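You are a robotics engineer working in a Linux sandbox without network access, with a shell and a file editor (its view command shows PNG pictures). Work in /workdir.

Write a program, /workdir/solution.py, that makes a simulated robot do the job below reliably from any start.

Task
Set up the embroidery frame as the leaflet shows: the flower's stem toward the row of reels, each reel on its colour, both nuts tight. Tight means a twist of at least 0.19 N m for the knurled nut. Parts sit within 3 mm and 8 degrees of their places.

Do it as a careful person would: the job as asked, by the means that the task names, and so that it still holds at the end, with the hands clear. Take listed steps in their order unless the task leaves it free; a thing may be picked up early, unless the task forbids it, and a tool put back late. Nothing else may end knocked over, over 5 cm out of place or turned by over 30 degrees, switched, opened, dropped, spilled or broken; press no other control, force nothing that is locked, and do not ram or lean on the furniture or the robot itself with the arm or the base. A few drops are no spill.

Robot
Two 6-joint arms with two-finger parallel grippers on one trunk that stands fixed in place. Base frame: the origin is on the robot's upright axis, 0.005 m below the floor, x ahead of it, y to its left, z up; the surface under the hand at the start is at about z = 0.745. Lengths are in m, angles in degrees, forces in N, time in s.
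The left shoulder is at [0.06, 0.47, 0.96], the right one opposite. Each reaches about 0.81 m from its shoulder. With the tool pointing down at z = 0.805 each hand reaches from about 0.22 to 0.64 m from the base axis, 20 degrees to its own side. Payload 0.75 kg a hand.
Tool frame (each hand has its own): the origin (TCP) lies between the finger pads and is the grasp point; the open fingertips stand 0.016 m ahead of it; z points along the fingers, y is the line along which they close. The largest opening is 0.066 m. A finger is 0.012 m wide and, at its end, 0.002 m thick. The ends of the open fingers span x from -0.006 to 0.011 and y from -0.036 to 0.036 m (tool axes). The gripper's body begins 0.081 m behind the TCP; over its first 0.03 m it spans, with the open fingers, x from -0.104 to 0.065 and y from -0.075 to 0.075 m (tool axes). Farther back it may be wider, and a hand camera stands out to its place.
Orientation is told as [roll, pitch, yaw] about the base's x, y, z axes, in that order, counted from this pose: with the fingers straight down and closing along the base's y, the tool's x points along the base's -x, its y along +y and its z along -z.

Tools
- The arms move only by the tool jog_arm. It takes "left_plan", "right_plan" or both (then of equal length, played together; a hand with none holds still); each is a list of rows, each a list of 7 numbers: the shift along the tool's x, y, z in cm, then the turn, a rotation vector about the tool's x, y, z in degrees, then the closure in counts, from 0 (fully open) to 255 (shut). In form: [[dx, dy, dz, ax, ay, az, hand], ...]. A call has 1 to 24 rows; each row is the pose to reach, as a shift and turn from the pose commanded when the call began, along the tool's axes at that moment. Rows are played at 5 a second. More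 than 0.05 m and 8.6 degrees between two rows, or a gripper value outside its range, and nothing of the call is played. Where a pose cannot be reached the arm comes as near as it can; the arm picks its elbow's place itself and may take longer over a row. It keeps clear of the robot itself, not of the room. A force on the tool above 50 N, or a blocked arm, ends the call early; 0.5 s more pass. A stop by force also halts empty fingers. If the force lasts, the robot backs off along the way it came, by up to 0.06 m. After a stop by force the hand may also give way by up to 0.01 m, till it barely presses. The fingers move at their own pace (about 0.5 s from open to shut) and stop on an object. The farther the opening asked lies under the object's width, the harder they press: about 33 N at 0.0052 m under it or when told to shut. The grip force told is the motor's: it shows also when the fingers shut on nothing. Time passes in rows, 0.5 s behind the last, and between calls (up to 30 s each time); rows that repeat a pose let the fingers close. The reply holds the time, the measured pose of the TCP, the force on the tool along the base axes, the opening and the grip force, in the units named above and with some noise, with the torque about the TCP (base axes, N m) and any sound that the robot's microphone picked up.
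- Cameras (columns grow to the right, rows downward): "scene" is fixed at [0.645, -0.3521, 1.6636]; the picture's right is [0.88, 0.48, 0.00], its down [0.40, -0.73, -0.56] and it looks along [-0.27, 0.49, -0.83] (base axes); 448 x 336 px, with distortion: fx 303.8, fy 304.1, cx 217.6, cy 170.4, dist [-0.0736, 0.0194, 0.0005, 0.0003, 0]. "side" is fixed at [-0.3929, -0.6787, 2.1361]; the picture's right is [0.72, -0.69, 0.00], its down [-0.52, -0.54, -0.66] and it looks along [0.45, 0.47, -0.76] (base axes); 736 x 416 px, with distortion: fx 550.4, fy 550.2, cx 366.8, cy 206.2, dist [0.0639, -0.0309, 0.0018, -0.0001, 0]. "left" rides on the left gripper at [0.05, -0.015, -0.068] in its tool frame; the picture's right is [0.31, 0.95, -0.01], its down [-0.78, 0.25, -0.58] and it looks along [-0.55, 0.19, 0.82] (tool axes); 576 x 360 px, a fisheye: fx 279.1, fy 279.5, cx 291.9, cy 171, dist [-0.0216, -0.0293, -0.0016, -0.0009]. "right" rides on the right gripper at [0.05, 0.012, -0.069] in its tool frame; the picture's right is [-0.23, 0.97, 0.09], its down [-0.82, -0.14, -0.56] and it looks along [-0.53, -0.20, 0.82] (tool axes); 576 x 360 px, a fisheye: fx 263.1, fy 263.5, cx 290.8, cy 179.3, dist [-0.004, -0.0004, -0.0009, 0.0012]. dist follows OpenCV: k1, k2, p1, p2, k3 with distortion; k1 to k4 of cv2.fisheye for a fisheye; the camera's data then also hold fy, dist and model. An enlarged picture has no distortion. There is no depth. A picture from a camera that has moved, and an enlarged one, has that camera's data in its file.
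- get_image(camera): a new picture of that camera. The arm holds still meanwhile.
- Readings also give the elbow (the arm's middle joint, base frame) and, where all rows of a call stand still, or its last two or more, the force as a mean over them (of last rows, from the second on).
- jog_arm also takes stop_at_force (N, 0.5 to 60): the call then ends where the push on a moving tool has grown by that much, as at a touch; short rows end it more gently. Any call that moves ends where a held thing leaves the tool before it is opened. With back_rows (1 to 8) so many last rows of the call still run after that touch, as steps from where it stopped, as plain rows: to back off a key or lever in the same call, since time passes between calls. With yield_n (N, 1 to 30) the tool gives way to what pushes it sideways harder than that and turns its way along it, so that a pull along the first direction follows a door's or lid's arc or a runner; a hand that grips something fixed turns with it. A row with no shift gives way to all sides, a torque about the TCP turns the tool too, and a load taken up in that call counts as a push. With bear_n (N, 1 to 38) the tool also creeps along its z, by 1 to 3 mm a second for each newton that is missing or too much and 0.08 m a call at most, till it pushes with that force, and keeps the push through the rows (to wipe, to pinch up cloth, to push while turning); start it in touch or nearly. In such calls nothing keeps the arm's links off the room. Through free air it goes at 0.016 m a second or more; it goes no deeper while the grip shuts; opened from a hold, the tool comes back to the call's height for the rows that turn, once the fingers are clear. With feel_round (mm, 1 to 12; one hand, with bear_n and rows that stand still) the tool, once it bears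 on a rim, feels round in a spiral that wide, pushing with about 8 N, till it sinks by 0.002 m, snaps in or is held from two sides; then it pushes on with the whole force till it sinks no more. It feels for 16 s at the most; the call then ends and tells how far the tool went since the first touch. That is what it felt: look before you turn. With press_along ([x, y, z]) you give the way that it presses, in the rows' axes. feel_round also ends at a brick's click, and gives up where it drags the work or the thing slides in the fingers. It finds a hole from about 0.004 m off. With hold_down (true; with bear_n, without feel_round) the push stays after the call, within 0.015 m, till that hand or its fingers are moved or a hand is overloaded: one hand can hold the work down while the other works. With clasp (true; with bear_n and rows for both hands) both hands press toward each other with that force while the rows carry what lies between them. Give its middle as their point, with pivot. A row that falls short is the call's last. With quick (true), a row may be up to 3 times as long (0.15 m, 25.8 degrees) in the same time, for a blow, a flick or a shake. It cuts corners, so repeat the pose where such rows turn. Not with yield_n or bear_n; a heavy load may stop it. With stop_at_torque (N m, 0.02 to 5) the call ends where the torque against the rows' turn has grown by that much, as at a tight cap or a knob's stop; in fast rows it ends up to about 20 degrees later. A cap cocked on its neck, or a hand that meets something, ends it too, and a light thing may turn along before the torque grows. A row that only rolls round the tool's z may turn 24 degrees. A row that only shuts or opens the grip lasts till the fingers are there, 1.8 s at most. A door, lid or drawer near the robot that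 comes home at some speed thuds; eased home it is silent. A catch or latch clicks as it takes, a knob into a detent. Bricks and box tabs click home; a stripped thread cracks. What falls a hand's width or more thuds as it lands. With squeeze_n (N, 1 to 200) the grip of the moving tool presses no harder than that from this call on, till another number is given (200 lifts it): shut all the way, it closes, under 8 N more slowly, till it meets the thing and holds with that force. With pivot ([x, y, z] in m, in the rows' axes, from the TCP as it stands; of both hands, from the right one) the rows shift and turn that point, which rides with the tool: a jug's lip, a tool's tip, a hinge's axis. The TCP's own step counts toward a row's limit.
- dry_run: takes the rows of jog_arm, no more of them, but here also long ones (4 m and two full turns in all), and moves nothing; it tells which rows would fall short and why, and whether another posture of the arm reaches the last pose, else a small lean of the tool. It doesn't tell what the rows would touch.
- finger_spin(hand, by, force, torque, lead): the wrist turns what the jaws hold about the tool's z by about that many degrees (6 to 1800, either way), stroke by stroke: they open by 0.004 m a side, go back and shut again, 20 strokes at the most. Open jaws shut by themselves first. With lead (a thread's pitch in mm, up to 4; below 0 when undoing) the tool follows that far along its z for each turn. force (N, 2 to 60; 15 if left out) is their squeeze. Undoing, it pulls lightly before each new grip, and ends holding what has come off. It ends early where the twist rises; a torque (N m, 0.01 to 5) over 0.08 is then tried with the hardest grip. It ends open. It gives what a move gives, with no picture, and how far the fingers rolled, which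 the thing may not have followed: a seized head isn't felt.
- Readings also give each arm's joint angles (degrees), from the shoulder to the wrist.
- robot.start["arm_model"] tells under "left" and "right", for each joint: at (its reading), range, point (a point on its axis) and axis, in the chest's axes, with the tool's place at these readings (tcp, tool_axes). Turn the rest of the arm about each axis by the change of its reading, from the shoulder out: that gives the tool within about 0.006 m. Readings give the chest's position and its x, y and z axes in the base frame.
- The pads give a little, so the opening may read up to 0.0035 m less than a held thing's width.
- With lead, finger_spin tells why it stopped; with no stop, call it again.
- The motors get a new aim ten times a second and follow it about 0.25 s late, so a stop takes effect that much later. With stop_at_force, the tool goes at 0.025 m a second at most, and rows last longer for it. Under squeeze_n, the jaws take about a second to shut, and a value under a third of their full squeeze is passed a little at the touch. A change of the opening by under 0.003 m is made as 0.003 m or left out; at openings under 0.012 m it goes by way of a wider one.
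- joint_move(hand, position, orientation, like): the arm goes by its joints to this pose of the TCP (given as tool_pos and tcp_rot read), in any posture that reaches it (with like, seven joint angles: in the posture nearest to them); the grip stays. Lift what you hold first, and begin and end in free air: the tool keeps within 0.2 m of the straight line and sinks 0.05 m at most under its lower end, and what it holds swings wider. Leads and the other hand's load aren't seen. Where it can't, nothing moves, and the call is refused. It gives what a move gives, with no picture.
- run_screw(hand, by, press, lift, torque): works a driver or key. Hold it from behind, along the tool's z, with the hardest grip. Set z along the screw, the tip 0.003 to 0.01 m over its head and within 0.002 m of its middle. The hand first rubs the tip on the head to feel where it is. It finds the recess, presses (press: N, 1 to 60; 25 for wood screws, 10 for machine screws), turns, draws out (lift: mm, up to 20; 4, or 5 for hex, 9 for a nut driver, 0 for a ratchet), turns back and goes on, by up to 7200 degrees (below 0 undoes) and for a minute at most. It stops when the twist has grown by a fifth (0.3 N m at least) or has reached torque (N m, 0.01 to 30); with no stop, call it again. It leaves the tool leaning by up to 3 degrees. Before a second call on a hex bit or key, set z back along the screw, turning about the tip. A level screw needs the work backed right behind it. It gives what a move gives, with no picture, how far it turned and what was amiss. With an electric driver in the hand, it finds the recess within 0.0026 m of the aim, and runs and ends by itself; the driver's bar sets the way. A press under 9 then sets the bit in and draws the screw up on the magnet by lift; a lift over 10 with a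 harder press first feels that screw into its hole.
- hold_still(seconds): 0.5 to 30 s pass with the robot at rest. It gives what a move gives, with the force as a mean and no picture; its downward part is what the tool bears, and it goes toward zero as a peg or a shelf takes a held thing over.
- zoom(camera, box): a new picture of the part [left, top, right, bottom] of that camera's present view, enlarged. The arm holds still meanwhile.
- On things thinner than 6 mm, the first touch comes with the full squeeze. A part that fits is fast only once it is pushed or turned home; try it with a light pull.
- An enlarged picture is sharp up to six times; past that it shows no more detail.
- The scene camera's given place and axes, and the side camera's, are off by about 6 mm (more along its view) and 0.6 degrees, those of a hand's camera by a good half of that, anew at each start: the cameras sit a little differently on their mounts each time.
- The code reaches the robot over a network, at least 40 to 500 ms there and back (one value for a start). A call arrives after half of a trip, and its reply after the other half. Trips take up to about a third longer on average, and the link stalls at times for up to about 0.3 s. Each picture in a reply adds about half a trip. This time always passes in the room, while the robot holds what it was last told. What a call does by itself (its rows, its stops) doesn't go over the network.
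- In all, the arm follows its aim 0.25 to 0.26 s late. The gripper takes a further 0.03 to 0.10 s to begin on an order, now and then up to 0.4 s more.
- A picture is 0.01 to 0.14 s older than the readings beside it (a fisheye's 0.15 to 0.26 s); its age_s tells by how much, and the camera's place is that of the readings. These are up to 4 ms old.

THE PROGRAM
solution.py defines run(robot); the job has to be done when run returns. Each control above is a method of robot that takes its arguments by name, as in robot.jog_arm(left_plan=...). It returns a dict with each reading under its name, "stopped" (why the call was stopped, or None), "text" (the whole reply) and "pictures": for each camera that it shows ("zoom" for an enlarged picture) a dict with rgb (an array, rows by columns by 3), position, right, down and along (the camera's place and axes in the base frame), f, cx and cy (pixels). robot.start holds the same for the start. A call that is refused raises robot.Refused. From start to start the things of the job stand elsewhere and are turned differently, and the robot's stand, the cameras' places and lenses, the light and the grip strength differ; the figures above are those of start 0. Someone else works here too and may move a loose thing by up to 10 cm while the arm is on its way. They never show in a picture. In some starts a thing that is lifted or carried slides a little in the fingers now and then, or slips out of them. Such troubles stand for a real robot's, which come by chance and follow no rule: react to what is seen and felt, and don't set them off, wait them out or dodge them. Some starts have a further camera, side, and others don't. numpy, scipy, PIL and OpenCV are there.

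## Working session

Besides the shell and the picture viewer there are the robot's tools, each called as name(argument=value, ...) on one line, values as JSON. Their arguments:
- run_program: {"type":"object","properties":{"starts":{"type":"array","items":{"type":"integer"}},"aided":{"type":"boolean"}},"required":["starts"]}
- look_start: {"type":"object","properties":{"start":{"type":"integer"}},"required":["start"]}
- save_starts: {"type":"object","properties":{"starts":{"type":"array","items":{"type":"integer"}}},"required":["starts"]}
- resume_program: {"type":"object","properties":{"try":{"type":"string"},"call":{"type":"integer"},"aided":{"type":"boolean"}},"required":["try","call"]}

Start 0 reads:
time_s: 0.0
left_tool_pos: [0.3763, 0.3499, 1.045]
left_tcp_rot: [0.3, 0.6, -0.1]
left_contact_force: [-0.3, 0.3, 0.6]
left_ft_torque: [0.01, 0.02, 0.0]
left_gripper_width: 0.0659
left_gripper_force: 0.0
left_joint angles: [20.8, -3.5, 0.0, 97.0, 0.0, 87.1, 20.7]
left_elbow: [0.0989, 0.4547, 1.2629]
right_tool_pos: [0.3537, 0.0025, 0.9602]
right_tcp_rot: [-0.9, 0.5, 0.0]
right_contact_force: [-0.4, 0.3, 0.0]
right_ft_torque: [0.0, 0.01, 0.0]
right_gripper_width: 0.0659
right_gripper_force: 0.0
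right_joint angles: [58.1, 48.2, 0.0, 33.3, 0.0, 99.5, 58.1]
right_elbow: [0.199, -0.2458, 1.1161]
chest position: [-0.0, 0.0001, 0.96]
chest axes: [[1.0, -0.0002, 0.0], [0.0002, 1.0, 0.0], [0.0, 0.0, 1.0]]
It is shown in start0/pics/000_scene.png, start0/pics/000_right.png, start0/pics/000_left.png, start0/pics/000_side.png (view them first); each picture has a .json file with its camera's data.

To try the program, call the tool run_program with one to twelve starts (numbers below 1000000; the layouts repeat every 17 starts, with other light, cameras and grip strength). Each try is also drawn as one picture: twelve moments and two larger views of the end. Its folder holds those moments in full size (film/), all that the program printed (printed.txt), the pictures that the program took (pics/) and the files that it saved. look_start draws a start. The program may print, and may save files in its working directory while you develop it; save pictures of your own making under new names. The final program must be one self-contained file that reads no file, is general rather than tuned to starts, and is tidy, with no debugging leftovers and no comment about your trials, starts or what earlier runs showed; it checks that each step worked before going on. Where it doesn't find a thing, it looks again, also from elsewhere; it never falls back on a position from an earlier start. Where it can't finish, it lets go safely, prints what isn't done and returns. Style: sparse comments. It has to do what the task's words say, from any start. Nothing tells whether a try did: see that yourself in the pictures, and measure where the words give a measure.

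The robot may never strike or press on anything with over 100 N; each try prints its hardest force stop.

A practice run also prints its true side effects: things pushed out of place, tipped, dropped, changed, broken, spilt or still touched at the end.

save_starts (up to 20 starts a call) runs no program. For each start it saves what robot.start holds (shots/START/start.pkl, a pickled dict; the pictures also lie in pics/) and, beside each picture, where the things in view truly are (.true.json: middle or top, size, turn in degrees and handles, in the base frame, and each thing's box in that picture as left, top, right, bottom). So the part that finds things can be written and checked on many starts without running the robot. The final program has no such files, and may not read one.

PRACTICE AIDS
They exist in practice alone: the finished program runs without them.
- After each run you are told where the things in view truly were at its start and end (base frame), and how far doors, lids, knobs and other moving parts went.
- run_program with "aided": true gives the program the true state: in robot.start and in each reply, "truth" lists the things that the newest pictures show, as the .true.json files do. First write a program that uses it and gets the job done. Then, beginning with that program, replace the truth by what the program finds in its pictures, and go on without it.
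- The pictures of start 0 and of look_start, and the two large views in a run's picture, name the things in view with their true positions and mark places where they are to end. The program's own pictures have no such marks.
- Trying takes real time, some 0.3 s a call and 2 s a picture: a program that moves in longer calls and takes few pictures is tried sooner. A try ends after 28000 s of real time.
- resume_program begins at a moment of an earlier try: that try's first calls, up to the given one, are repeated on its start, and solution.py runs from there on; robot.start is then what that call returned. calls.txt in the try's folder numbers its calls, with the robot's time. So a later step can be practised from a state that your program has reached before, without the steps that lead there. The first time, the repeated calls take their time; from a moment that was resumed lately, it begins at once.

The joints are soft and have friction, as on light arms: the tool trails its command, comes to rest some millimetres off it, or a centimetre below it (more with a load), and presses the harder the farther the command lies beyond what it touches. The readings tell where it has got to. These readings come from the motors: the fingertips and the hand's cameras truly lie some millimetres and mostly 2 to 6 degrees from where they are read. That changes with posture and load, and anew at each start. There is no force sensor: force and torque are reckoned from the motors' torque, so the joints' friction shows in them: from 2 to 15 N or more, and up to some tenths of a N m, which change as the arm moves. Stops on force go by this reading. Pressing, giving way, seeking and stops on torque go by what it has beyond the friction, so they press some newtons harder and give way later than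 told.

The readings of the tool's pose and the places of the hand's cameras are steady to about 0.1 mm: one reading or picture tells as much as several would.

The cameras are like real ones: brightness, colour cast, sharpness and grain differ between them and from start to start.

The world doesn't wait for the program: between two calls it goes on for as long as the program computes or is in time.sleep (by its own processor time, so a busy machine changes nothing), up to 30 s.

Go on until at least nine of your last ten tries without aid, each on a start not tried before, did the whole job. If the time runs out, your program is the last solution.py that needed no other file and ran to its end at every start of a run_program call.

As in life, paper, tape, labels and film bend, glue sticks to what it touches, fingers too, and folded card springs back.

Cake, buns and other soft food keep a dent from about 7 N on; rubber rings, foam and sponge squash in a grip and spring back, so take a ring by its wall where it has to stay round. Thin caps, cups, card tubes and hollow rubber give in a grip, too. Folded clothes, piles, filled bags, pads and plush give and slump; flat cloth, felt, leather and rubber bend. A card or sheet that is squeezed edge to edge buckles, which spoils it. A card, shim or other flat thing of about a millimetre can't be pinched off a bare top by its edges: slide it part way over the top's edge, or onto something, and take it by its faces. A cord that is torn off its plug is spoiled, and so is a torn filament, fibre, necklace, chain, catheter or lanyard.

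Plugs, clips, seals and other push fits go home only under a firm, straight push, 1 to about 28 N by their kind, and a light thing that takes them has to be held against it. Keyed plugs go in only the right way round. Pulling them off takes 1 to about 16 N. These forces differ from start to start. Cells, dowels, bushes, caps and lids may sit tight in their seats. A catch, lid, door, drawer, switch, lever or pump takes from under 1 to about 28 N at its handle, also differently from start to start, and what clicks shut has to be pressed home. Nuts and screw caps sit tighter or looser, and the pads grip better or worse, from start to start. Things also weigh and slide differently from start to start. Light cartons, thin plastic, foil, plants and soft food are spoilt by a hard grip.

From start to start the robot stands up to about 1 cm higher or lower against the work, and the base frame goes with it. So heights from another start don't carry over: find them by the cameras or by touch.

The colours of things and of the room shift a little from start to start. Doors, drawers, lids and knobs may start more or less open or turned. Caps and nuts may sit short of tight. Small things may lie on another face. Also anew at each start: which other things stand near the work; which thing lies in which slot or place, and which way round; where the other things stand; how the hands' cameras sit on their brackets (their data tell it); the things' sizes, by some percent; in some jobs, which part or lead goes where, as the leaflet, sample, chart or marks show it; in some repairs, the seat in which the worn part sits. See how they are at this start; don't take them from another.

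```bash
cd /workdir; ls -laR . | head -50; cat start0/pics/*.json | head -200; nproc; free -g
```

```text
.:
total 16
drwxr-xr-x  4 agent agent 4096 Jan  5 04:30 .
drwxr-xr-x 22 root  root  4096 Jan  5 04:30 ..
drwxr-xr-x  2 agent agent 4096 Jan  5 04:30 pics
drwxr-xr-x  3 agent agent 4096 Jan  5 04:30 start0

./pics:
total 8
drwxr-xr-x 2 agent agent 4096 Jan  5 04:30 .
drwxr-xr-x 4 agent agent 4096 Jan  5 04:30 ..

./start0:
total 12
drwxr-xr-x 3 agent agent 4096 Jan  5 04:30 .
drwxr-xr-x 4 agent agent 4096 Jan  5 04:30 ..
drwxr-xr-x 2 agent agent 4096 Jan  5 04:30 pics

./start0/pics:
total 1312
drwxr-xr-x 2 agent agent   4096 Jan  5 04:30 .
drwxr-xr-x 3 agent agent   4096 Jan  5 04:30 ..
-rw-r--r-- 1 agent agent    276 Jan  1  1970 000_left.json
-rw-r--r-- 1 agent agent 325722 Jan  1  1970 000_left.png
-rw-r--r-- 1 agent agent    277 Jan  1  1970 000_right.json
-rw-r--r-- 1 agent agent 331457 Jan  1  1970 000_right.png
-rw-r--r-- 1 agent agent    275 Jan  1  1970 000_scene.json
-rw-r--r-- 1 agent agent 240083 Jan  1  1970 000_scene.png
-rw-r--r-- 1 agent agent    278 Jan  1  1970 000_side.json
-rw-r--r-- 1 agent agent 413786 Jan  1  1970 000_side.png
{"position": [0.3274, 0.3334, 1.115], "right": [-0.3127, 0.9498, 0.0151], "down": [0.7834, 0.2489, 0.5695], "along": [0.5372, 0.1899, -0.8218], "f": 279.1, "cx": 291.9, "cy": 171.0, "fy": 279.5, "dist": [-0.0216, -0.0293, -0.0016, -0.0009], "model": "fisheye", "age_s": 0.179}{"position": [0.3042, 0.0158, 1.0286], "right": [0.2256, 0.9676, -0.1138], "down": [0.8203, -0.1256, 0.5579], "along": [0.5256, -0.2191, -0.8221], "f": 263.1, "cx": 290.8, "cy": 179.3, "fy": 263.5, "dist": [-0.004, -0.0004, -0.0009, 0.0012], "model": "fisheye", "age_s": 0.222}{"position": [0.645, -0.3521, 1.6636], "right": [0.8765, 0.4815, 0.0], "down":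 [0.4004, -0.7288, -0.5555], "along": [-0.2674, 0.4868, -0.8315], "f": 303.8, "cx": 217.6, "cy": 170.4, "fy": 304.1, "dist": [-0.0736, 0.0194, 0.0005, 0.0003, 0], "model": "radial", "age_s": 0.083}{"position": [-0.3929, -0.6787, 2.1361], "right": [0.7211, -0.6929, 0.0], "down": [-0.5234, -0.5447, -0.6552], "along": [0.454, 0.4725, -0.7554], "f": 550.4, "cx": 366.8, "cy": 206.2, "fy": 550.2, "dist": [0.0639, -0.0309, 0.0018, -0.0001, 0], "model": "radial", "age_s": 0.057}2
               total        used        free      shared  buff/cache   available
Mem:               3           0           3           0           0           3
Swap:              0           0           0
```

View /workdir/start0/pics/000_scene.png

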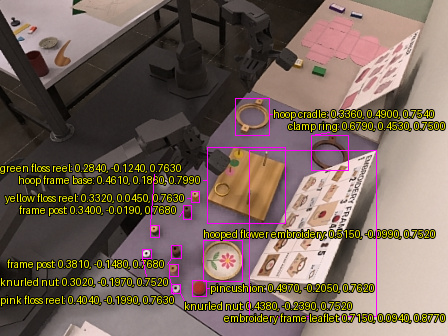

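View /workdir/start0/pics/000_right.png

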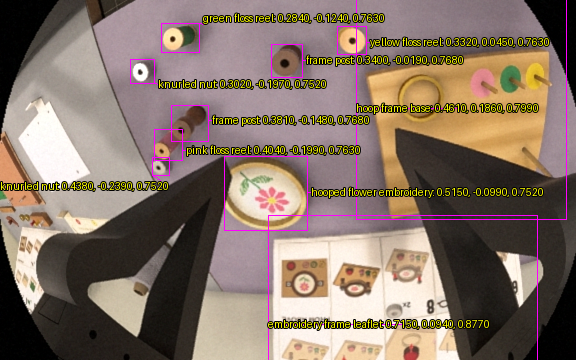

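View /workdir/start0/pics/000_left.png

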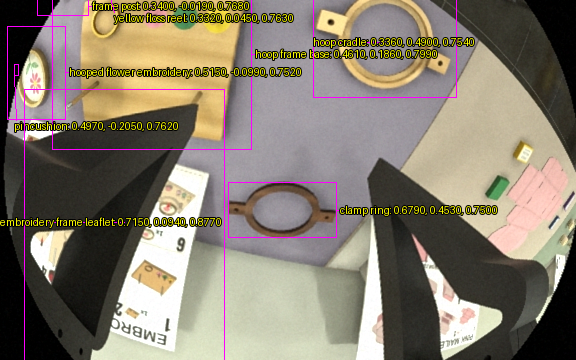

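View /workdir/start0/pics/000_side.png

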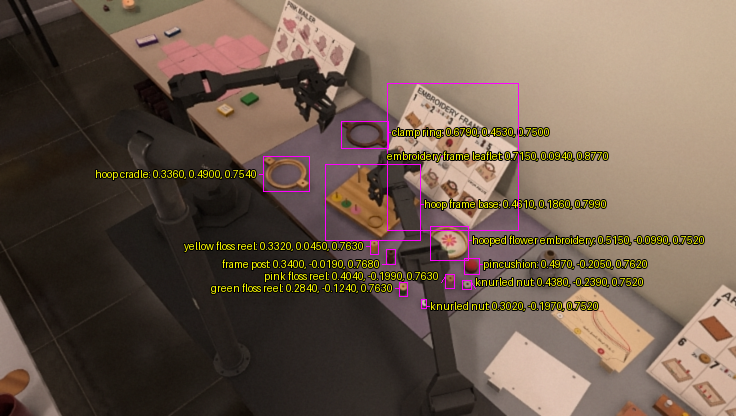

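save_starts(starts=[0,1,2,3,4,5,6,7,8,9,10,11,12,13,14,15,16])

```text
shots/0: start.pkl, pics/000_scene.true.json, pics/000_right.true.json, pics/000_left.true.json, pics/000_side.true.json
shots/1: start.pkl, pics/000_scene.true.json, pics/000_right.true.json, pics/000_left.true.json, pics/000_side.true.json
shots/2: start.pkl, pics/000_scene.true.json, pics/000_right.true.json, pics/000_left.true.json, pics/000_side.true.json
shots/3: start.pkl, pics/000_scene.true.json, pics/000_right.true.json, pics/000_left.true.json, pics/000_side.true.json
shots/4: start.pkl, pics/000_scene.true.json, pics/000_right.true.json, pics/000_left.true.json, pics/000_side.true.json
shots/5: start.pkl, pics/000_scene.true.json, pics/000_right.true.json, pics/000_left.true.json, pics/000_side.true.json
shots/6: start.pkl, pics/000_scene.true.json, pics/000_right.true.json, pics/000_left.true.json, pics/000_side.true.json
shots/7: start.pkl, pics/000_scene.true.json, pics/000_right.true.json, pics/000_left.true.json, pics/000_side.true.json
shots/8: start.pkl, pics/000_scene.true.json, pics/000_right.true.json, pics/000_left.true.json, pics/000_side.true.json
shots/9: start.pkl, pics/000_scene.true.json, pics/000_right.true.json, pics/000_left.true.json, pics/000_side.true.json
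shots/10: start.pkl, pics/000_scene.true.json, pics/000_right.true.json, pics/000_left.true.json, pics/000_side.true.json
shots/11: start.pkl, pics/000_scene.true.json, pics/000_right.true.json, pics/000_left.true.json, pics/000_side.true.json
shots/12: start.pkl, pics/000_scene.true.json, pics/000_right.true.json, pics/000_left.true.json, pics/000_side.true.json
shots/13: start.pkl, pics/000_scene.true.json, pics/000_right.true.json, pics/000_left.true.json, pics/000_side.true.json
shots/14: start.pkl, pics/000_scene.true.json, pics/000_right.true.json, pics/000_left.true.json, pics/000_side.true.json
shots/15: start.pkl, pics/000_scene.true.json, pics/000_right.true.json, pics/000_left.true.json, pics/000_side.true.json
shots/16: start.pkl, pics/000_scene.true.json, pics/000_right.true.json, pics/000_left.true.json, pics/000_side.true.json
```

```bash
cd /workdir; cat > solution.py <<'E'
import numpy as np, pickle
def run(robot):
    s=robot.start
    print({k:(v if k not in('pictures',) else list(v)) for k,v in s.items()})
    print([m for m in dir(robot) if not m.startswith('__')])
    r=robot.zoom(camera='side',box=[385,80,525,232])
    print({k:(v if k not in('pictures','truth') else list(v)) for k,v in r.items()})
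    print({k:(v if k!='rgb' else v.shape) for k,v in r['pictures']['zoom'].items()})
    r=robot.zoom(camera='scene',box=[250,145,385,310])
    r=robot.zoom(camera='scene',box=[200,140,295,230])
    r=robot.zoom(camera='right',box=[260,200,540,360])
    print({k:(v if k!='rgb' else v.shape) for k,v in r['pictures']['zoom'].items()})
E
python3 -c "import sys,numpy,scipy,cv2;print(sys.version,numpy.__version__,scipy.__version__,cv2.__version__)"; pip list 2>/dev/null
```

```text
3.13.15 (main, Aug  5 2026, 12:25:43) [GCC 15.3.0] 2.3.5 1.16.1 4.12.0
```

run_program(starts=[0], aided=true)

```text
start 0: the program ran to its end; ended at 2 s after 4 calls; force stops 0; side effects: none; picture: runs/002_start0/film.png
truly, at the start (base frame, m): hoop frame base middle [0.461, 0.186, 0.799], turned -85.0 degrees; frame post middle [0.381, -0.148, 0.768], turned -134.0 degrees; frame post middle [0.34, -0.019, 0.768], turned -80.0 degrees; hoop cradle middle [0.336, 0.49, 0.754], turned -85.0 degrees; hooped flower embroidery middle [0.515, -0.099, 0.752], turned -62.0 degrees; clamp ring middle [0.679, 0.453, 0.75], turned -81.0 degrees; yellow floss reel middle [0.332, 0.045, 0.763], turned 160.0 degrees; green floss reel middle [0.284, -0.124, 0.763], turned -112.0 degrees; pink floss reel middle [0.404, -0.199, 0.763], turned -35.0 degrees; pincushion middle [0.497, -0.205, 0.762], turned -62.0 degrees; knurled nut middle [0.302, -0.197, 0.752], turned 152.0 degrees; knurled nut middle [0.438, -0.239, 0.752], turned -72.0 degrees; embroidery frame leaflet middle [0.715, 0.094, 0.877], turned -93.0 degrees
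truly, at the end (base frame, m): hoop frame base middle [0.461, 0.186, 0.799], turned -85.0 degrees; frame post middle [0.381, -0.148, 0.768], turned -134.0 degrees; frame post middle [0.34, -0.019, 0.768], turned -80.0 degrees; hoop cradle middle [0.336, 0.49, 0.754], turned -85.0 degrees; hooped flower embroidery middle [0.515, -0.099, 0.752], turned -62.0 degrees; clamp ring middle [0.679, 0.453, 0.75], turned -81.0 degrees; yellow floss reel middle [0.332, 0.045, 0.763], turned 160.0 degrees; green floss reel middle [0.284, -0.124, 0.763], turned -112.0 degrees; pink floss reel middle [0.404, -0.199, 0.763], turned -35.0 degrees; pincushion middle [0.497, -0.205, 0.762], turned -62.0 degrees; knurled nut middle [0.302, -0.197, 0.752], turned 152.0 degrees; knurled nut middle [0.438, -0.239, 0.752], turned -72.0 degrees; embroidery frame leaflet middle [0.715, 0.094, 0.877], turned -93.0 degrees
it has an f, cx and cy of its own': '', 'truth': [{'name': 'hoop frame base', 'centre': [0.461, 0.186, 0.799], 'size': [0.245, 0.203, 0.108], 'yaw': -85.0, 'tilt': 0, 'foot_top_z': [0.745, 0.853]}, {'name': 'frame post', 'centre': [0.381, -0.148, 0.768], 'size': [0.024, 0.024, 0.047], 'yaw': -134.0, 'tilt': 0, 'foot_top_z': [0.745, 0.792]}, {'name': 'frame post', 'centre': [0.34, -0.019, 0.768], 'size': [0.024, 0.024, 0.047], 'yaw': -80.0, 'tilt': 0, 'foot_top_z': [0.745, 0.792]}, {'name': 'hoop cradle', 'centre': [0.336, 0.49, 0.754], 'size': [0.2, 0.139, 0.019], 'yaw': -85.0, 'tilt': 0, 'foot_top_z': [0.745, 0.764]}, {'name': 'hooped flower embroidery', 'centre': [0.515, -0.099, 0.752], 'size': [0.121, 0.121, 0.015], 'yaw': -62.0, 'tilt': 0, 'foot_top_z': [0.745, 0.76]}, {'name': 'clamp ring', 'centre': [0.679, 0.453, 0.75], 'size': [0.2, 0.139, 0.009], 'yaw': -81.0, 'tilt':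 0, 'foot_top_z': [0.745, 0.754]}, {'name': 'yellow floss reel', 'centre': [0.332, 0.045, 0.763], 'size': [0.024, 0.022, 0.036], 'yaw': 160.0, 'tilt': 0, 'foot_top_z': [0.745, 0.781]}, {'name': 'green floss reel', 'centre': [0.284, -0.124, 0.763], 'size': [0.024, 0.022, 0.036], 'yaw': -112.0, 'tilt': 0, 'foot_top_z': [0.745, 0.781]}, {'name': 'pink floss reel', 'centre': [0.404, -0.199, 0.763], 'size': [0.024, 0.022, 0.036], 'yaw': -35.0, 'tilt': 0, 'foot_top_z': [0.745, 0.781]}, {'name': 'pincushion', 'centre': [0.497, -0.205, 0.762], 'size': [0.041, 0.041, 0.034], 'yaw': -62.0, 'tilt': 0, 'foot_top_z': [0.745, 0.779]}, {'name': 'knurled nut', 'centre': [0.302, -0.197, 0.752], 'size': [0.024, 0.024, 0.014], 'yaw': 152.0, 'tilt': 0, 'foot_top_z': [0.745, 0.759]}, {'name': 'knurled nut', 'centre': [0.438, -0.239, 0.752], 'size': [0.024, 0.024, 0.014], 'yaw': -72.0, 'tilt': 0, 'foot_top_z': [0.745, 0.759]}, {'name': 'embroidery frame leaflet', 'centre': [0.715, 0.094, 0.877], 'size': [0.42, 0.193, 0.265], 'yaw': -93.0, 'tilt': 0, 'foot_top_z': [0.745, 1.01]}], 'pictures': ['zoom']}
{'position': array([-0.3929, -0.6787,  2.1361]), 'right': array([ 0.7211, -0.6929,  0.    ]), 'down': array([-0.5234, -0.5447, -0.6552]), 'along': array([ 0.454 ,  0.4725, -0.7554]), 'f': 1508.6, 'cx': 127.3, 'cy': 345.2, 'age_s': 0.077, 'rgb': (416, 736, 3)}
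{'position': array([0.3043, 0.0161, 1.0281]), 'right': array([ 0.2254,  0.9679, -0.1119]), 'down': array([ 0.82  , -0.1264,  0.5581]), 'along': array([ 0.5261, -0.2175, -0.8222]), 'f': 252.1, 'cx': 35.3, 'cy': 35.3, 'age_s': 0.215, 'rgb': (576, 576, 3)}
```

```bash
cd /workdir; ls -R runs; cat runs/002_start0/printed.txt | cut -c1-6000; cat runs/002_start0/calls.txt; cat shots/0/pics/000_scene.true.json
```

```text
runs:
002_start0

runs/002_start0:
calls.txt
film
film.png
pics
printed.txt
solution.py

runs/002_start0/film:
00_0s.png
01_0s.png
02_0s.png
03_0s.png
04_0s.png
05_0s.png
06_2s.png
07_2s.png
08_2s.png
09_2s.png
10_2s.png
11_2s.png

runs/002_start0/pics:
000_left.json
000_left.png
000_right.json
000_right.png
000_scene.json
000_scene.png
000_side.json
000_side.png
001_zoom.json
001_zoom.png
002_zoom.json
002_zoom.png
003_zoom.json
003_zoom.png
004_zoom.json
004_zoom.png
{'stopped': None, 'text': 'time_s: 0.0\nleft_tool_pos: [0.3763, 0.3499, 1.045]\nleft_tcp_rot: [0.3, 0.6, -0.1]\nleft_contact_force: [-0.3, 0.3, 0.6]\nleft_ft_torque: [0.01, 0.02, 0.0]\nleft_gripper_width: 0.0659\nleft_gripper_force: 0.0\nleft_joint angles: [20.8, -3.5, 0.0, 97.0, 0.0, 87.1, 20.7]\nleft_elbow: [0.0989, 0.4547, 1.2629]\nright_tool_pos: [0.3537, 0.0025, 0.9602]\nright_tcp_rot: [-0.9, 0.5, 0.0]\nright_contact_force: [-0.4, 0.3, 0.0]\nright_ft_torque: [0.0, 0.01, 0.0]\nright_gripper_width: 0.0659\nright_gripper_force: 0.0\nright_joint angles: [58.1, 48.2, 0.0, 33.3, 0.0, 99.5, 58.1]\nright_elbow: [0.199, -0.2458, 1.1161]\nchest position: [-0.0, 0.0001, 0.96]\nchest axes: [[1.0, -0.0002, 0.0], [0.0002, 1.0, 0.0], [0.0, 0.0, 1.0]]', 'time_s': 0.0, 'left_tool_pos': [0.3763, 0.3499, 1.045], 'left_tcp_rot': [0.3, 0.6, -0.1], 'left_contact_force': [-0.3, 0.3, 0.6], 'left_ft_torque': [0.01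, 0.02, 0.0], 'left_gripper_width': 0.0659, 'left_gripper_force': 0.0, 'left_joint angles': [20.8, -3.5, 0.0, 97.0, 0.0, 87.1, 20.7], 'left_elbow': [0.0989, 0.4547, 1.2629], 'right_tool_pos': [0.3537, 0.0025, 0.9602], 'right_tcp_rot': [-0.9, 0.5, 0.0], 'right_contact_force': [-0.4, 0.3, 0.0], 'right_ft_torque': [0.0, 0.01, 0.0], 'right_gripper_width': 0.0659, 'right_gripper_force': 0.0, 'right_joint angles': [58.1, 48.2, 0.0, 33.3, 0.0, 99.5, 58.1], 'right_elbow': [0.199, -0.2458, 1.1161], 'chest position': [-0.0, 0.0001, 0.96], 'chest axes': [[1.0, -0.0002, 0.0], [0.0002, 1.0, 0.0], [0.0, 0.0, 1.0]], 'truth': [{'name': 'hoop frame base', 'centre': [0.461, 0.186, 0.799], 'size': [0.245, 0.203, 0.108], 'yaw': -85.0, 'tilt': 0, 'foot_top_z': [0.745, 0.853]}, {'name': 'frame post', 'centre': [0.381, -0.148, 0.768], 'size': [0.024, 0.024, 0.047], 'yaw': -134.0, 'tilt': 0, 'foot_top_z': [0.745, 0.792]}, {'name': 'frame post', 'centre': [0.34, -0.019, 0.768], 'size': [0.024, 0.024, 0.047], 'yaw': -80.0, 'tilt': 0, 'foot_top_z': [0.745, 0.792]}, {'name': 'hoop cradle', 'centre': [0.336, 0.49, 0.754], 'size': [0.2, 0.139, 0.019], 'yaw': -85.0, 'tilt': 0, 'foot_top_z': [0.745, 0.764]}, {'name': 'hooped flower embroidery', 'centre': [0.515, -0.099, 0.752], 'size': [0.121, 0.121, 0.015], 'yaw': -62.0, 'tilt': 0, 'foot_top_z': [0.745, 0.76]}, {'name': 'clamp ring', 'centre': [0.679, 0.453, 0.75], 'size': [0.2, 0.139, 0.009], 'yaw': -81.0, 'tilt': 0, 'foot_top_z': [0.745, 0.754]}, {'name': 'yellow floss reel', 'centre': [0.332, 0.045, 0.763], 'size': [0.024, 0.022, 0.036], 'yaw': 160.0, 'tilt': 0, 'foot_top_z': [0.745, 0.781]}, {'name': 'green floss reel', 'centre': [0.284, -0.124, 0.763], 'size': [0.024, 0.022, 0.036], 'yaw': -112.0, 'tilt': 0, 'foot_top_z': [0.745, 0.781]}, {'name':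 'pink floss reel', 'centre': [0.404, -0.199, 0.763], 'size': [0.024, 0.022, 0.036], 'yaw': -35.0, 'tilt': 0, 'foot_top_z': [0.745, 0.781]}, {'name': 'pincushion', 'centre': [0.497, -0.205, 0.762], 'size': [0.041, 0.041, 0.034], 'yaw': -62.0, 'tilt': 0, 'foot_top_z': [0.745, 0.779]}, {'name': 'knurled nut', 'centre': [0.302, -0.197, 0.752], 'size': [0.024, 0.024, 0.014], 'yaw': 152.0, 'tilt': 0, 'foot_top_z': [0.745, 0.759]}, {'name': 'knurled nut', 'centre': [0.438, -0.239, 0.752], 'size': [0.024, 0.024, 0.014], 'yaw': -72.0, 'tilt': 0, 'foot_top_z': [0.745, 0.759]}, {'name': 'embroidery frame leaflet', 'centre': [0.715, 0.094, 0.877], 'size': [0.42, 0.193, 0.265], 'yaw': -93.0, 'tilt': 0, 'foot_top_z': [0.745, 1.01]}], 'pictures': ['scene', 'right', 'left', 'side'], 'arm_model': {'left': {'at': [20.83, -3.5, 0.0, 97.02, -0.04, 87.14, 20.67], 'range': [[-175.0, 175.0], [-104.0, 70.0], [0.0, 0.0], [2.0, 178.0], [-175.0, 175.0], [-105.0, 126.0], [-175.0, 175.0]], 'point': [[0.06, 0.47, -0.0481], [0.06, 0.47, 0.0], [0.06, 0.47, 0.0], [0.0984, 0.4554, 0.3031], [0.285, 0.3844, 0.2908], [0.3783, 0.3489, 0.2846], [0.3772, 0.3494, 0.1799]], 'axis': [[0.0, 0.0, -1.0], [0.3556, 0.9346, 0.0], [0.0, 0.0, 0.0], [0.3556, 0.9346, 0.0], [-0.9329, 0.3549, 0.0615], [0.3556, 0.9346, 0.0008], [0.0106, -0.0048, 0.9999]], 'slides': [False, False, False, False, False, False, False], 'tcp': [0.3763, 0.3499, 0.0849], 'tool_axes': [[-1.0, 0.002, 0.0098], [0.002, 1.0, 0.0048], [-0.0098, 0.0048, -0.9999]]}, 'right': {'at': [58.14, 48.2, 0.0, 33.32, 0.03, 99.51, 58.06], 'range': [[-175.0, 175.0], [-104.0, 70.0], [0.0, 0.0], [2.0, 178.0], [-175.0, 175.0], [-105.0, 126.0], [-175.0, 175.0]], 'point': [[0.06, -0.47, -0.048], [0.06, -0.47, 0.0], [0.06, -0.47, 0.0], [0.199, -0.2463, 0.1555], [0.3034, -0.0783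, 0.185], [0.3556, 0.0057, 0.1998], [0.3546, 0.0041, 0.095]], 'axis': [[0.0, 0.0, 1.0], [-0.8494, 0.5278, 0.0], [0.0, 0.0, 0.0], [-0.8494, 0.5278, 0.0], [0.522, 0.8401, 0.1474], [-0.8494, 0.5278, 0.0005], [-0.0099, -0.015, -0.9998]], 'slides': [False, False, False, False, False, False, False], 'tcp': [0.3537, 0.0027, 0.0001], 'tool_axes': [[-1.0, -0.0006, 0.0091], [-0.0007, 0.9999, -0.015], [-0.0091, -0.015, -0.9998]]}}}
['Refused', '_answer', '_n', 'start']
{'stopped': None, 'text': '2.74 times; it has an f, cx and cy of its own', '2.74 times; it has an f, cx and cy of its own': '', 'truth': [{'name': 'hoop frame base', 'centre': [0.461, 0.186, 0.799], 'size': [0.245, 0.203, 0.108], 'yaw': -85.0, 'tilt': 0, 'foot_top_z': [0.745, 0.853]}, {'name': 'frame post', 'centre': [0.381, -0.148, 0.768], 'size': [0.024, 0.024, 0.047], 'yaw': -134.0, 'tilt': 0, 'foot_top_z': [0.745, 0.792]}, {'name': 'frame post', 'centre': [0.34, -0.019, 0.768], 'size': [0.024, 0.024, 0.047], 'yaw': -80.0, 'tilt': 0, 'foot_top_z': [0.745, 0.792]}, {'name': 'hoop cradle', 'centre': [0.336, 0.49, 0.754], 'size': [0.2, 0.139, 0.019], 'yaw': -85.0, 'tilt': 0, 'foot_top_z': [0.745, 0.764]}, {'name': 'hooped flower embroidery', 'centre': [0.515, -0.099, 0.752], 'size': [0.121, 0.121, 0.015], 'yaw': -62.0, 'tilt': 0, 'foot_top_z': [0.745, 0.76]}, {'name': 'clamp ring', 'centre': [0.679, 0.453, 0.75], 'size': [0.2, 0.139, 0.009], 'yaw': -81.0, 'tilt': 0, 'foot_top_z': [0.745, 0.754]}, {'name': 'yellow floss reel', 'centre': [0.332, 0.045, 0.763], 'size': [0.024, 0.022, 0.036], 'yaw': 160.0, 'tilt': 0, 'foot_top_z': [0.745, 0.781]}, {'name': 'green floss reel', 'centre': [0.284, -0.124, 0.763], 'size': [0.024, 0.022, 0.036], 'yaw': -112.0, 'tilt': 0, 'foot_top_z': [0.745, 0.781]}, {'name': 'pink floss reel',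 'centre': [0.404, -0.199, 0.763], 'size': [0.024, 0.022, 0.036], 'yaw': -35.0, 'tilt': 0, 'foot_top_z': [0.745, 0.781]}, {'name': 'pincushion', 'centre': [0.497, -0.205, 0.762], 'size': [0.041, 0.041, 0.034], 'yaw': -62.0, 'tilt': 0, 'foot_top_z': [0.745, 0.779]}, {'name': 'knurled nut', 'centre': [0.302, -0.197, 0.752], 'size': [0.024, 0.024, 0.014], 'yaw': 152.0, 'tilt': 0, 'foot_top_z': [0.745, 0.759]}, {'name': 'knurled nut', 'centre': [0.438, -0.239, 0.752], 'size': [0.024, 0.024, 0.014], 'yaw': -72.0, 'tilt': 0, 'foot_top_z': [0.745, 0.759]}, {'name': 'embroidery frame leaflet', 'centre': [0.715, 0.094, 0.877], 'size': [0.42, 0.193, 0.265], 'yaw': -93.0, 'tilt': 0, 'foot_top_z': [0.745, 1.01]}], 'pictures': ['zoom']}
{'position': array([-0.3929, -0.6787,  2.1361]), 'right': array([ 0.7211, -0.6929,  0.    ]), 'down': array([-0.5234, -0.5447, -0.6552]), 'along': array([ 0.454 ,  0.4725, -0.7554]), 'f': 1508.6, 'cx': 127.3, 'cy': 345.2, 'age_s': 0.077, 'rgb': (416, 736, 3)}
{'position': array([0.3043, 0.0161, 1.0281]), 'right': array([ 0.2254,  0.9679, -0.1119]), 'down': array([ 0.82  , -0.1264,  0.5581]), 'along': array([ 0.5261, -0.2175, -0.8222]), 'f': 252.1, 'cx': 35.3, 'cy': 35.3, 'age_s': 0.215, 'rgb': (576, 576, 3)}
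1 0.2 s zoom
2 0.8 s zoom
3 1.3 s zoom
4 1.9 s zoom
{"time_s": 0.0, "things": [{"name": "hoop frame base", "centre": [0.461, 0.186, 0.799], "size": [0.245, 0.203, 0.108], "yaw": -85.0, "tilt": 0, "foot_top_z": [0.745, 0.853], "box": [207, 147, 285, 223]}, {"name": "frame post", "centre": [0.381, -0.148, 0.768], "size": [0.024, 0.024, 0.047], "yaw": -134.0, "tilt": 0, "foot_top_z": [0.745, 0.792], "box": [171, 245, 181, 258]}, {"name": "frame post", "centre": [0.34, -0.019, 0.768], "size": [0.024, 0.024, 0.047], "yaw": -80.0, "tilt": 0, "foot_top_z": [0.745, 0.792], "box": [183, 205, 191, 219]}, {"name": "hoop cradle", "centre": [0.336, 0.49, 0.754], "size": [0.2, 0.139, 0.019], "yaw": -85.0, "tilt": 0, "foot_top_z": [0.745, 0.764], "box": [235, 98, 269, 135]}, {"name": "hooped flower embroidery", "centre": [0.515, -0.099, 0.752], "size": [0.121, 0.121, 0.015], "yaw": -62.0, "tilt": 0, "foot_top_z": [0.745, 0.76], "box": [203, 240, 242, 281]}, {"name": "clamp ring", "centre": [0.679, 0.453, 0.75], "size": [0.2, 0.139, 0.009], "yaw": -81.0, "tilt": 0, "foot_top_z": [0.745, 0.754], "box": [311, 135, 348, 170]}, {"name": "yellow floss reel", "centre": [0.332, 0.045, 0.763], "size": [0.024, 0.022, 0.036], "yaw": 160.0, "tilt": 0, "foot_top_z": [0.745, 0.781], "box": [191, 191, 199, 202]}, {"name": "green floss reel", "centre": [0.284, -0.124, 0.763], "size": [0.024, 0.022, 0.036], "yaw": -112.0, "tilt": 0, "foot_top_z": [0.745, 0.781], "box": [150, 225, 159, 237]}, {"name": "pink floss reel", "centre": [0.404, -0.199, 0.763], "size": [0.024, 0.022, 0.036], "yaw": -35.0, "tilt": 0, "foot_top_z": [0.745, 0.781], "box": [169, 264, 178, 276]}, {"name": "pincushion", "centre": [0.497, -0.205, 0.762], "size": [0.041, 0.041, 0.034], "yaw": -62.0, "tilt": 0, "foot_top_z": [0.745, 0.779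], "box": [192, 280, 206, 296]}, {"name": "knurled nut", "centre": [0.302, -0.197, 0.752], "size": [0.024, 0.024, 0.014], "yaw": 152.0, "tilt": 0, "foot_top_z": [0.745, 0.759], "box": [142, 249, 151, 258]}, {"name": "knurled nut", "centre": [0.438, -0.239, 0.752], "size": [0.024, 0.024, 0.014], "yaw": -72.0, "tilt": 0, "foot_top_z": [0.745, 0.759], "box": [171, 284, 180, 293]}, {"name": "embroidery frame leaflet", "centre": [0.715, 0.094, 0.877], "size": [0.42, 0.193, 0.265], "yaw": -93.0, "tilt": 0, "foot_top_z": [0.745, 1.01], "box": [249, 150, 376, 316]}]}
```

View /workdir/runs/002_start0/film.png

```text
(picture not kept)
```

View /workdir/runs/002_start0/pics/001_zoom.png

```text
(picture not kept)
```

View /workdir/runs/002_start0/pics/003_zoom.png

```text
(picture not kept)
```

View /workdir/runs/002_start0/pics/004_zoom.png

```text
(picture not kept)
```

```bash
cd /workdir; cat > ov.py <<'E'
import pickle,json,numpy as np,cv2,glob
ims=[]
for s in range(17):
    st=pickle.load(open(f'shots/{s}/start.pkl','rb'))
    th={}
    for f in glob.glob(f'shots/{s}/pics/*.true.json'):
        for t in json.load(open(f))['things']:
            th[(t['name'],tuple(t['centre']))]=t
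    print('---',s,st['left_tool_pos'],st['left_tcp_rot'],st['right_tool_pos'],st['right_tcp_rot'],list(st['pictures']),st['pictures']['scene']['position'],st['pictures']['scene']['along'],st['pictures']['scene']['f'],st['pictures']['scene']['rgb'].shape)
    for t in sorted(th.values(),key=lambda t:t['name']):
        print('  ',t['name'][:22].ljust(22),t['centre'],t['size'],t['yaw'],t['tilt'],{k:v for k,v in t.items() if k not in('name','centre','size','yaw','tilt','box','foot_top_z')} or '') if s<3 else None
    ims.append(st['pictures']['scene']['rgb'])
ims.append(ims[0]*0)
ims=[cv2.resize(i,(448,336)) for i in ims]
cv2.imwrite('pics/ov1.png',np.vstack([np.hstack(ims[i:i+3]) for i in (0,3,6)])[...,::-1])
cv2.imwrite('pics/ov2.png',np.vstack([np.hstack(ims[i:i+3]) for i in (9,12,15)])[...,::-1])
E
python3 ov.py
```

```text
--- 0 [0.3763, 0.3499, 1.045] [0.3, 0.6, -0.1] [0.3537, 0.0025, 0.9602] [-0.9, 0.5, 0.0] ['scene', 'right', 'left', 'side'] [ 0.645  -0.3521  1.6636] [-0.2674  0.4868 -0.8315] 303.8 (336, 448, 3)
   clamp ring             [0.679, 0.453, 0.75] [0.2, 0.139, 0.009] -81.0 0 
   embroidery frame leafl [0.715, 0.094, 0.877] [0.42, 0.193, 0.265] -93.0 0 
   frame post             [0.381, -0.148, 0.768] [0.024, 0.024, 0.047] -134.0 0 
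   frame post             [0.34, -0.019, 0.768] [0.024, 0.024, 0.047] -80.0 0 
   green floss reel       [0.284, -0.124, 0.763] [0.024, 0.022, 0.036] -112.0 0 
   hoop cradle            [0.336, 0.49, 0.754] [0.2, 0.139, 0.019] -85.0 0 
   hoop frame base        [0.461, 0.186, 0.799] [0.245, 0.203, 0.108] -85.0 0 
   hooped flower embroide [0.515, -0.099, 0.752] [0.121, 0.121, 0.015] -62.0 0 
   knurled nut            [0.302, -0.197, 0.752] [0.024, 0.024, 0.014] 152.0 0 
   knurled nut            [0.438, -0.239, 0.752] [0.024, 0.024, 0.014] -72.0 0 
   pincushion             [0.497, -0.205, 0.762] [0.041, 0.041, 0.034] -62.0 0 
   pink floss reel        [0.404, -0.199, 0.763] [0.024, 0.022, 0.036] -35.0 0 
   yellow floss reel      [0.332, 0.045, 0.763] [0.024, 0.022, 0.036] 160.0 0 
--- 1 [0.2837, 0.059, 1.0458] [0.7, 0.4, 0.0] [0.3953, -0.4708, 1.0356] [0.1, 0.6, 0.0] ['scene', 'right', 'left', 'side'] [0.1676 1.044  1.6991] [ 0.1899 -0.7047 -0.6837] 442.2 (336, 448, 3)
   black thread cone      [0.461, -0.56, 0.808] [0.072, 0.071, 0.126] -163.0 0 
   blank card             [0.231, -0.692, 0.758] [0.22, 0.181, 0.026] -117.0 0 
   clamp ring             [0.731, 0.302, 0.751] [0.225, 0.157, 0.011] 17.0 0 
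   frame post             [0.355, -0.245, 0.772] [0.028, 0.028, 0.053] 156.0 0 
   frame post             [0.255, -0.325, 0.772] [0.028, 0.028, 0.053] -134.0 0 
   green floss reel       [0.48, -0.384, 0.765] [0.027, 0.025, 0.04] 94.0 0 
   hoop cradle            [0.51, 0.362, 0.756] [0.225, 0.157, 0.022] -119.0 0 
   hoop frame base        [0.494, 0.039, 0.806] [0.276, 0.229, 0.122] -119.0 0 
   hooped flower embroide [0.502, -0.223, 0.754] [0.136, 0.136, 0.017] -71.0 0 
   knurled nut            [0.263, -0.22, 0.753] [0.028, 0.028, 0.016] -66.0 0 
   knurled nut            [0.34, -0.345, 0.753] [0.028, 0.028, 0.016] 173.0 0 
   pattern card           [0.481, -0.743, 0.758] [0.22, 0.181, 0.026] -77.0 0 
   pincushion             [0.385, -0.38, 0.765] [0.047, 0.047, 0.039] 8.0 0 
   pink floss reel        [0.34, -0.288, 0.765] [0.027, 0.025, 0.04] 118.0 0 
   yellow floss reel      [0.298, -0.063, 0.765] [0.027, 0.025, 0.04] -101.0 0 
--- 2 [0.346, 0.0766, 1.0252] [0.8, 0.5, 0.0] [0.3558, -0.2799, 1.002] [-0.3, 0.5, 0.1] ['scene', 'right', 'left', 'side'] [0.7817 0.5768 1.5301] [-0.4308 -0.5009 -0.7507] 313.3 (336, 448, 3)
   clamp ring             [0.725, 0.225, 0.742] [0.196, 0.137, 0.009] -38.0 0 
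   embroidery frame leafl [0.677, -0.216, 0.87] [0.42, 0.193, 0.265] -100.0 0 
   frame post             [0.293, -0.093, 0.76] [0.024, 0.024, 0.046] 7.0 0 
   frame post             [0.206, -0.373, 0.76] [0.024, 0.024, 0.046] 160.0 0 
   green floss reel       [0.254, -0.276, 0.755] [0.023, 0.022, 0.035] 14.0 0 
   hoop cradle            [0.377, 0.298, 0.747] [0.196, 0.137, 0.019] -96.0 0 
   hoop frame base        [0.48, -0.008, 0.79] [0.241, 0.199, 0.106] -108.0 0 
   hooped flower embroide [0.461, -0.249, 0.745] [0.119, 0.119, 0.015] -171.0 0 
   knurled nut            [0.364, -0.399, 0.744] [0.024, 0.024, 0.014] -169.0 0 
   knurled nut            [0.27, -0.36, 0.744] [0.024, 0.024, 0.014] 40.0 0 
   pincushion             [0.427, -0.391, 0.754] [0.041, 0.041, 0.034] -172.0 0 
   pink floss reel        [0.34, -0.237, 0.755] [0.023, 0.022, 0.035] -144.0 0 
   yellow floss reel      [0.45, -0.446, 0.755] [0.023, 0.022, 0.035] 149.0 0 
--- 3 [0.399, 0.3487, 0.9939] [0.3, 0.7, -0.1] [0.3483, -0.0638, 0.9932] [-0.6, 0.5, 0.0] ['scene', 'right', 'left', 'side'] [ 0.5889 -0.4646  1.6285] [-0.2403  0.4747 -0.8467] 287.7 (336, 448, 3)
--- 4 [0.3588, 0.2163, 1.0396] [0.5, 0.5, 0.0] [0.3262, -0.1376, 0.9949] [-0.7, 0.5, 0.0] ['scene', 'right', 'left', 'side'] [-0.208   0.8402  2.3344] [ 0.321  -0.4496 -0.8336] 433.5 (336, 448, 3)
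--- 5 [0.3701, 0.1948, 1.029] [0.6, 0.6, 0.0] [0.325, -0.1401, 1.0007] [-0.7, 0.5, 0.1] ['scene', 'right', 'left', 'side'] [ 0.2215 -0.6513  1.4912] [ 0.1565  0.6554 -0.7389] 352.8 (336, 448, 3)
--- 6 [0.4289, 0.399, 1.0789] [0.1, 0.6, 0.0] [0.3526, -0.0227, 0.9872] [-0.7, 0.7, 0.0] ['scene', 'right', 'left', 'side'] [0.0198 0.901  1.3471] [ 0.3755 -0.7103 -0.5953] 377.3 (336, 448, 3)
--- 7 [0.3292, 0.1322, 1.0433] [0.7, 0.5, 0.0] [0.3717, -0.1914, 0.9953] [-0.5, 0.5, 0.0] ['scene', 'right', 'left', 'side'] [0.6874 0.9837 1.787 ] [-0.2396 -0.6617 -0.7104] 420.8 (336, 448, 3)
--- 8 [0.3438, 0.0844, 0.9855] [0.8, 0.6, -0.1] [0.3132, -0.1664, 1.067] [-0.6, 0.3, 0.0] ['scene', 'right', 'left', 'side'] [ 0.199  -0.678   1.4977] [ 0.2334  0.6589 -0.7151] 371.9 (336, 448, 3)
--- 9 [0.3294, 0.1303, 1.022] [0.6, 0.5, 0.0] [0.3404, -0.0975, 1.0252] [-0.7, 0.4, 0.0] ['scene', 'right', 'left', 'side'] [ 0.3535 -0.703   1.4722] [-0.0271  0.7436 -0.6681] 335.3 (336, 448, 3)
--- 10 [0.3415, 0.095, 1.0277] [0.5, 0.4, -0.1] [0.3374, -0.2475, 1.0703] [-0.5, 0.6, 0.0] ['scene', 'right', 'left', 'side'] [-0.1103 -1.0605  2.1979] [ 0.2625  0.5503 -0.7926] 429.2 (336, 448, 3)
--- 11 [0.2888, 0.0326, 1.0674] [0.8, 0.4, -0.1] [0.3188, -0.2714, 1.0807] [-0.5, 0.4, 0.1] ['scene', 'right', 'left', 'side'] [ 0.0908 -1.3486  2.0147] [ 0.1901  0.6942 -0.6942] 437.8 (336, 448, 3)
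--- 12 [0.3453, 0.0797, 1.04] [0.7, 0.5, 0.0] [0.3669, -0.2004, 1.0386] [-0.5, 0.6, 0.0] ['scene', 'right', 'left', 'side'] [0.1681 0.7212 1.5181] [ 0.2473 -0.6197 -0.7448] 337.5 (336, 448, 3)
--- 13 [0.4545, 0.2808, 0.9943] [0.4, 0.6, 0.0] [0.3504, -0.05, 0.9842] [-0.6, 0.4, 0.2] ['scene', 'right', 'left', 'side'] [0.0688 0.859  1.433 ] [ 0.2596 -0.6729 -0.6927] 380.0 (336, 448, 3)
--- 14 [0.3191, 0.3803, 1.0355] [0.1, 0.5, 0.0] [0.2901, -0.0063, 1.0504] [-0.7, 0.4, 0.1] ['scene', 'right', 'left', 'side'] [ 0.6142 -0.7545  1.8062] [-0.2503  0.6348 -0.731 ] 451.1 (336, 448, 3)
--- 15 [0.3256, 0.1404, 1.0366] [0.5, 0.4, 0.1] [0.335, -0.116, 1.051] [-0.6, 0.4, 0.2] ['scene', 'right', 'left', 'side'] [-0.0559 -0.9698  2.1944] [ 0.2334  0.5557 -0.798 ] 420.8 (336, 448, 3)
--- 16 [0.3244, 0.1429, 1.0393] [0.5, 0.4, -0.1] [0.3265, -0.1377, 1.0304] [-0.7, 0.4, 0.0] ['scene', 'right', 'left', 'side'] [ 0.5667 -0.7052  1.4519] [-0.2901  0.6398 -0.7116] 339.7 (336, 448, 3)
```

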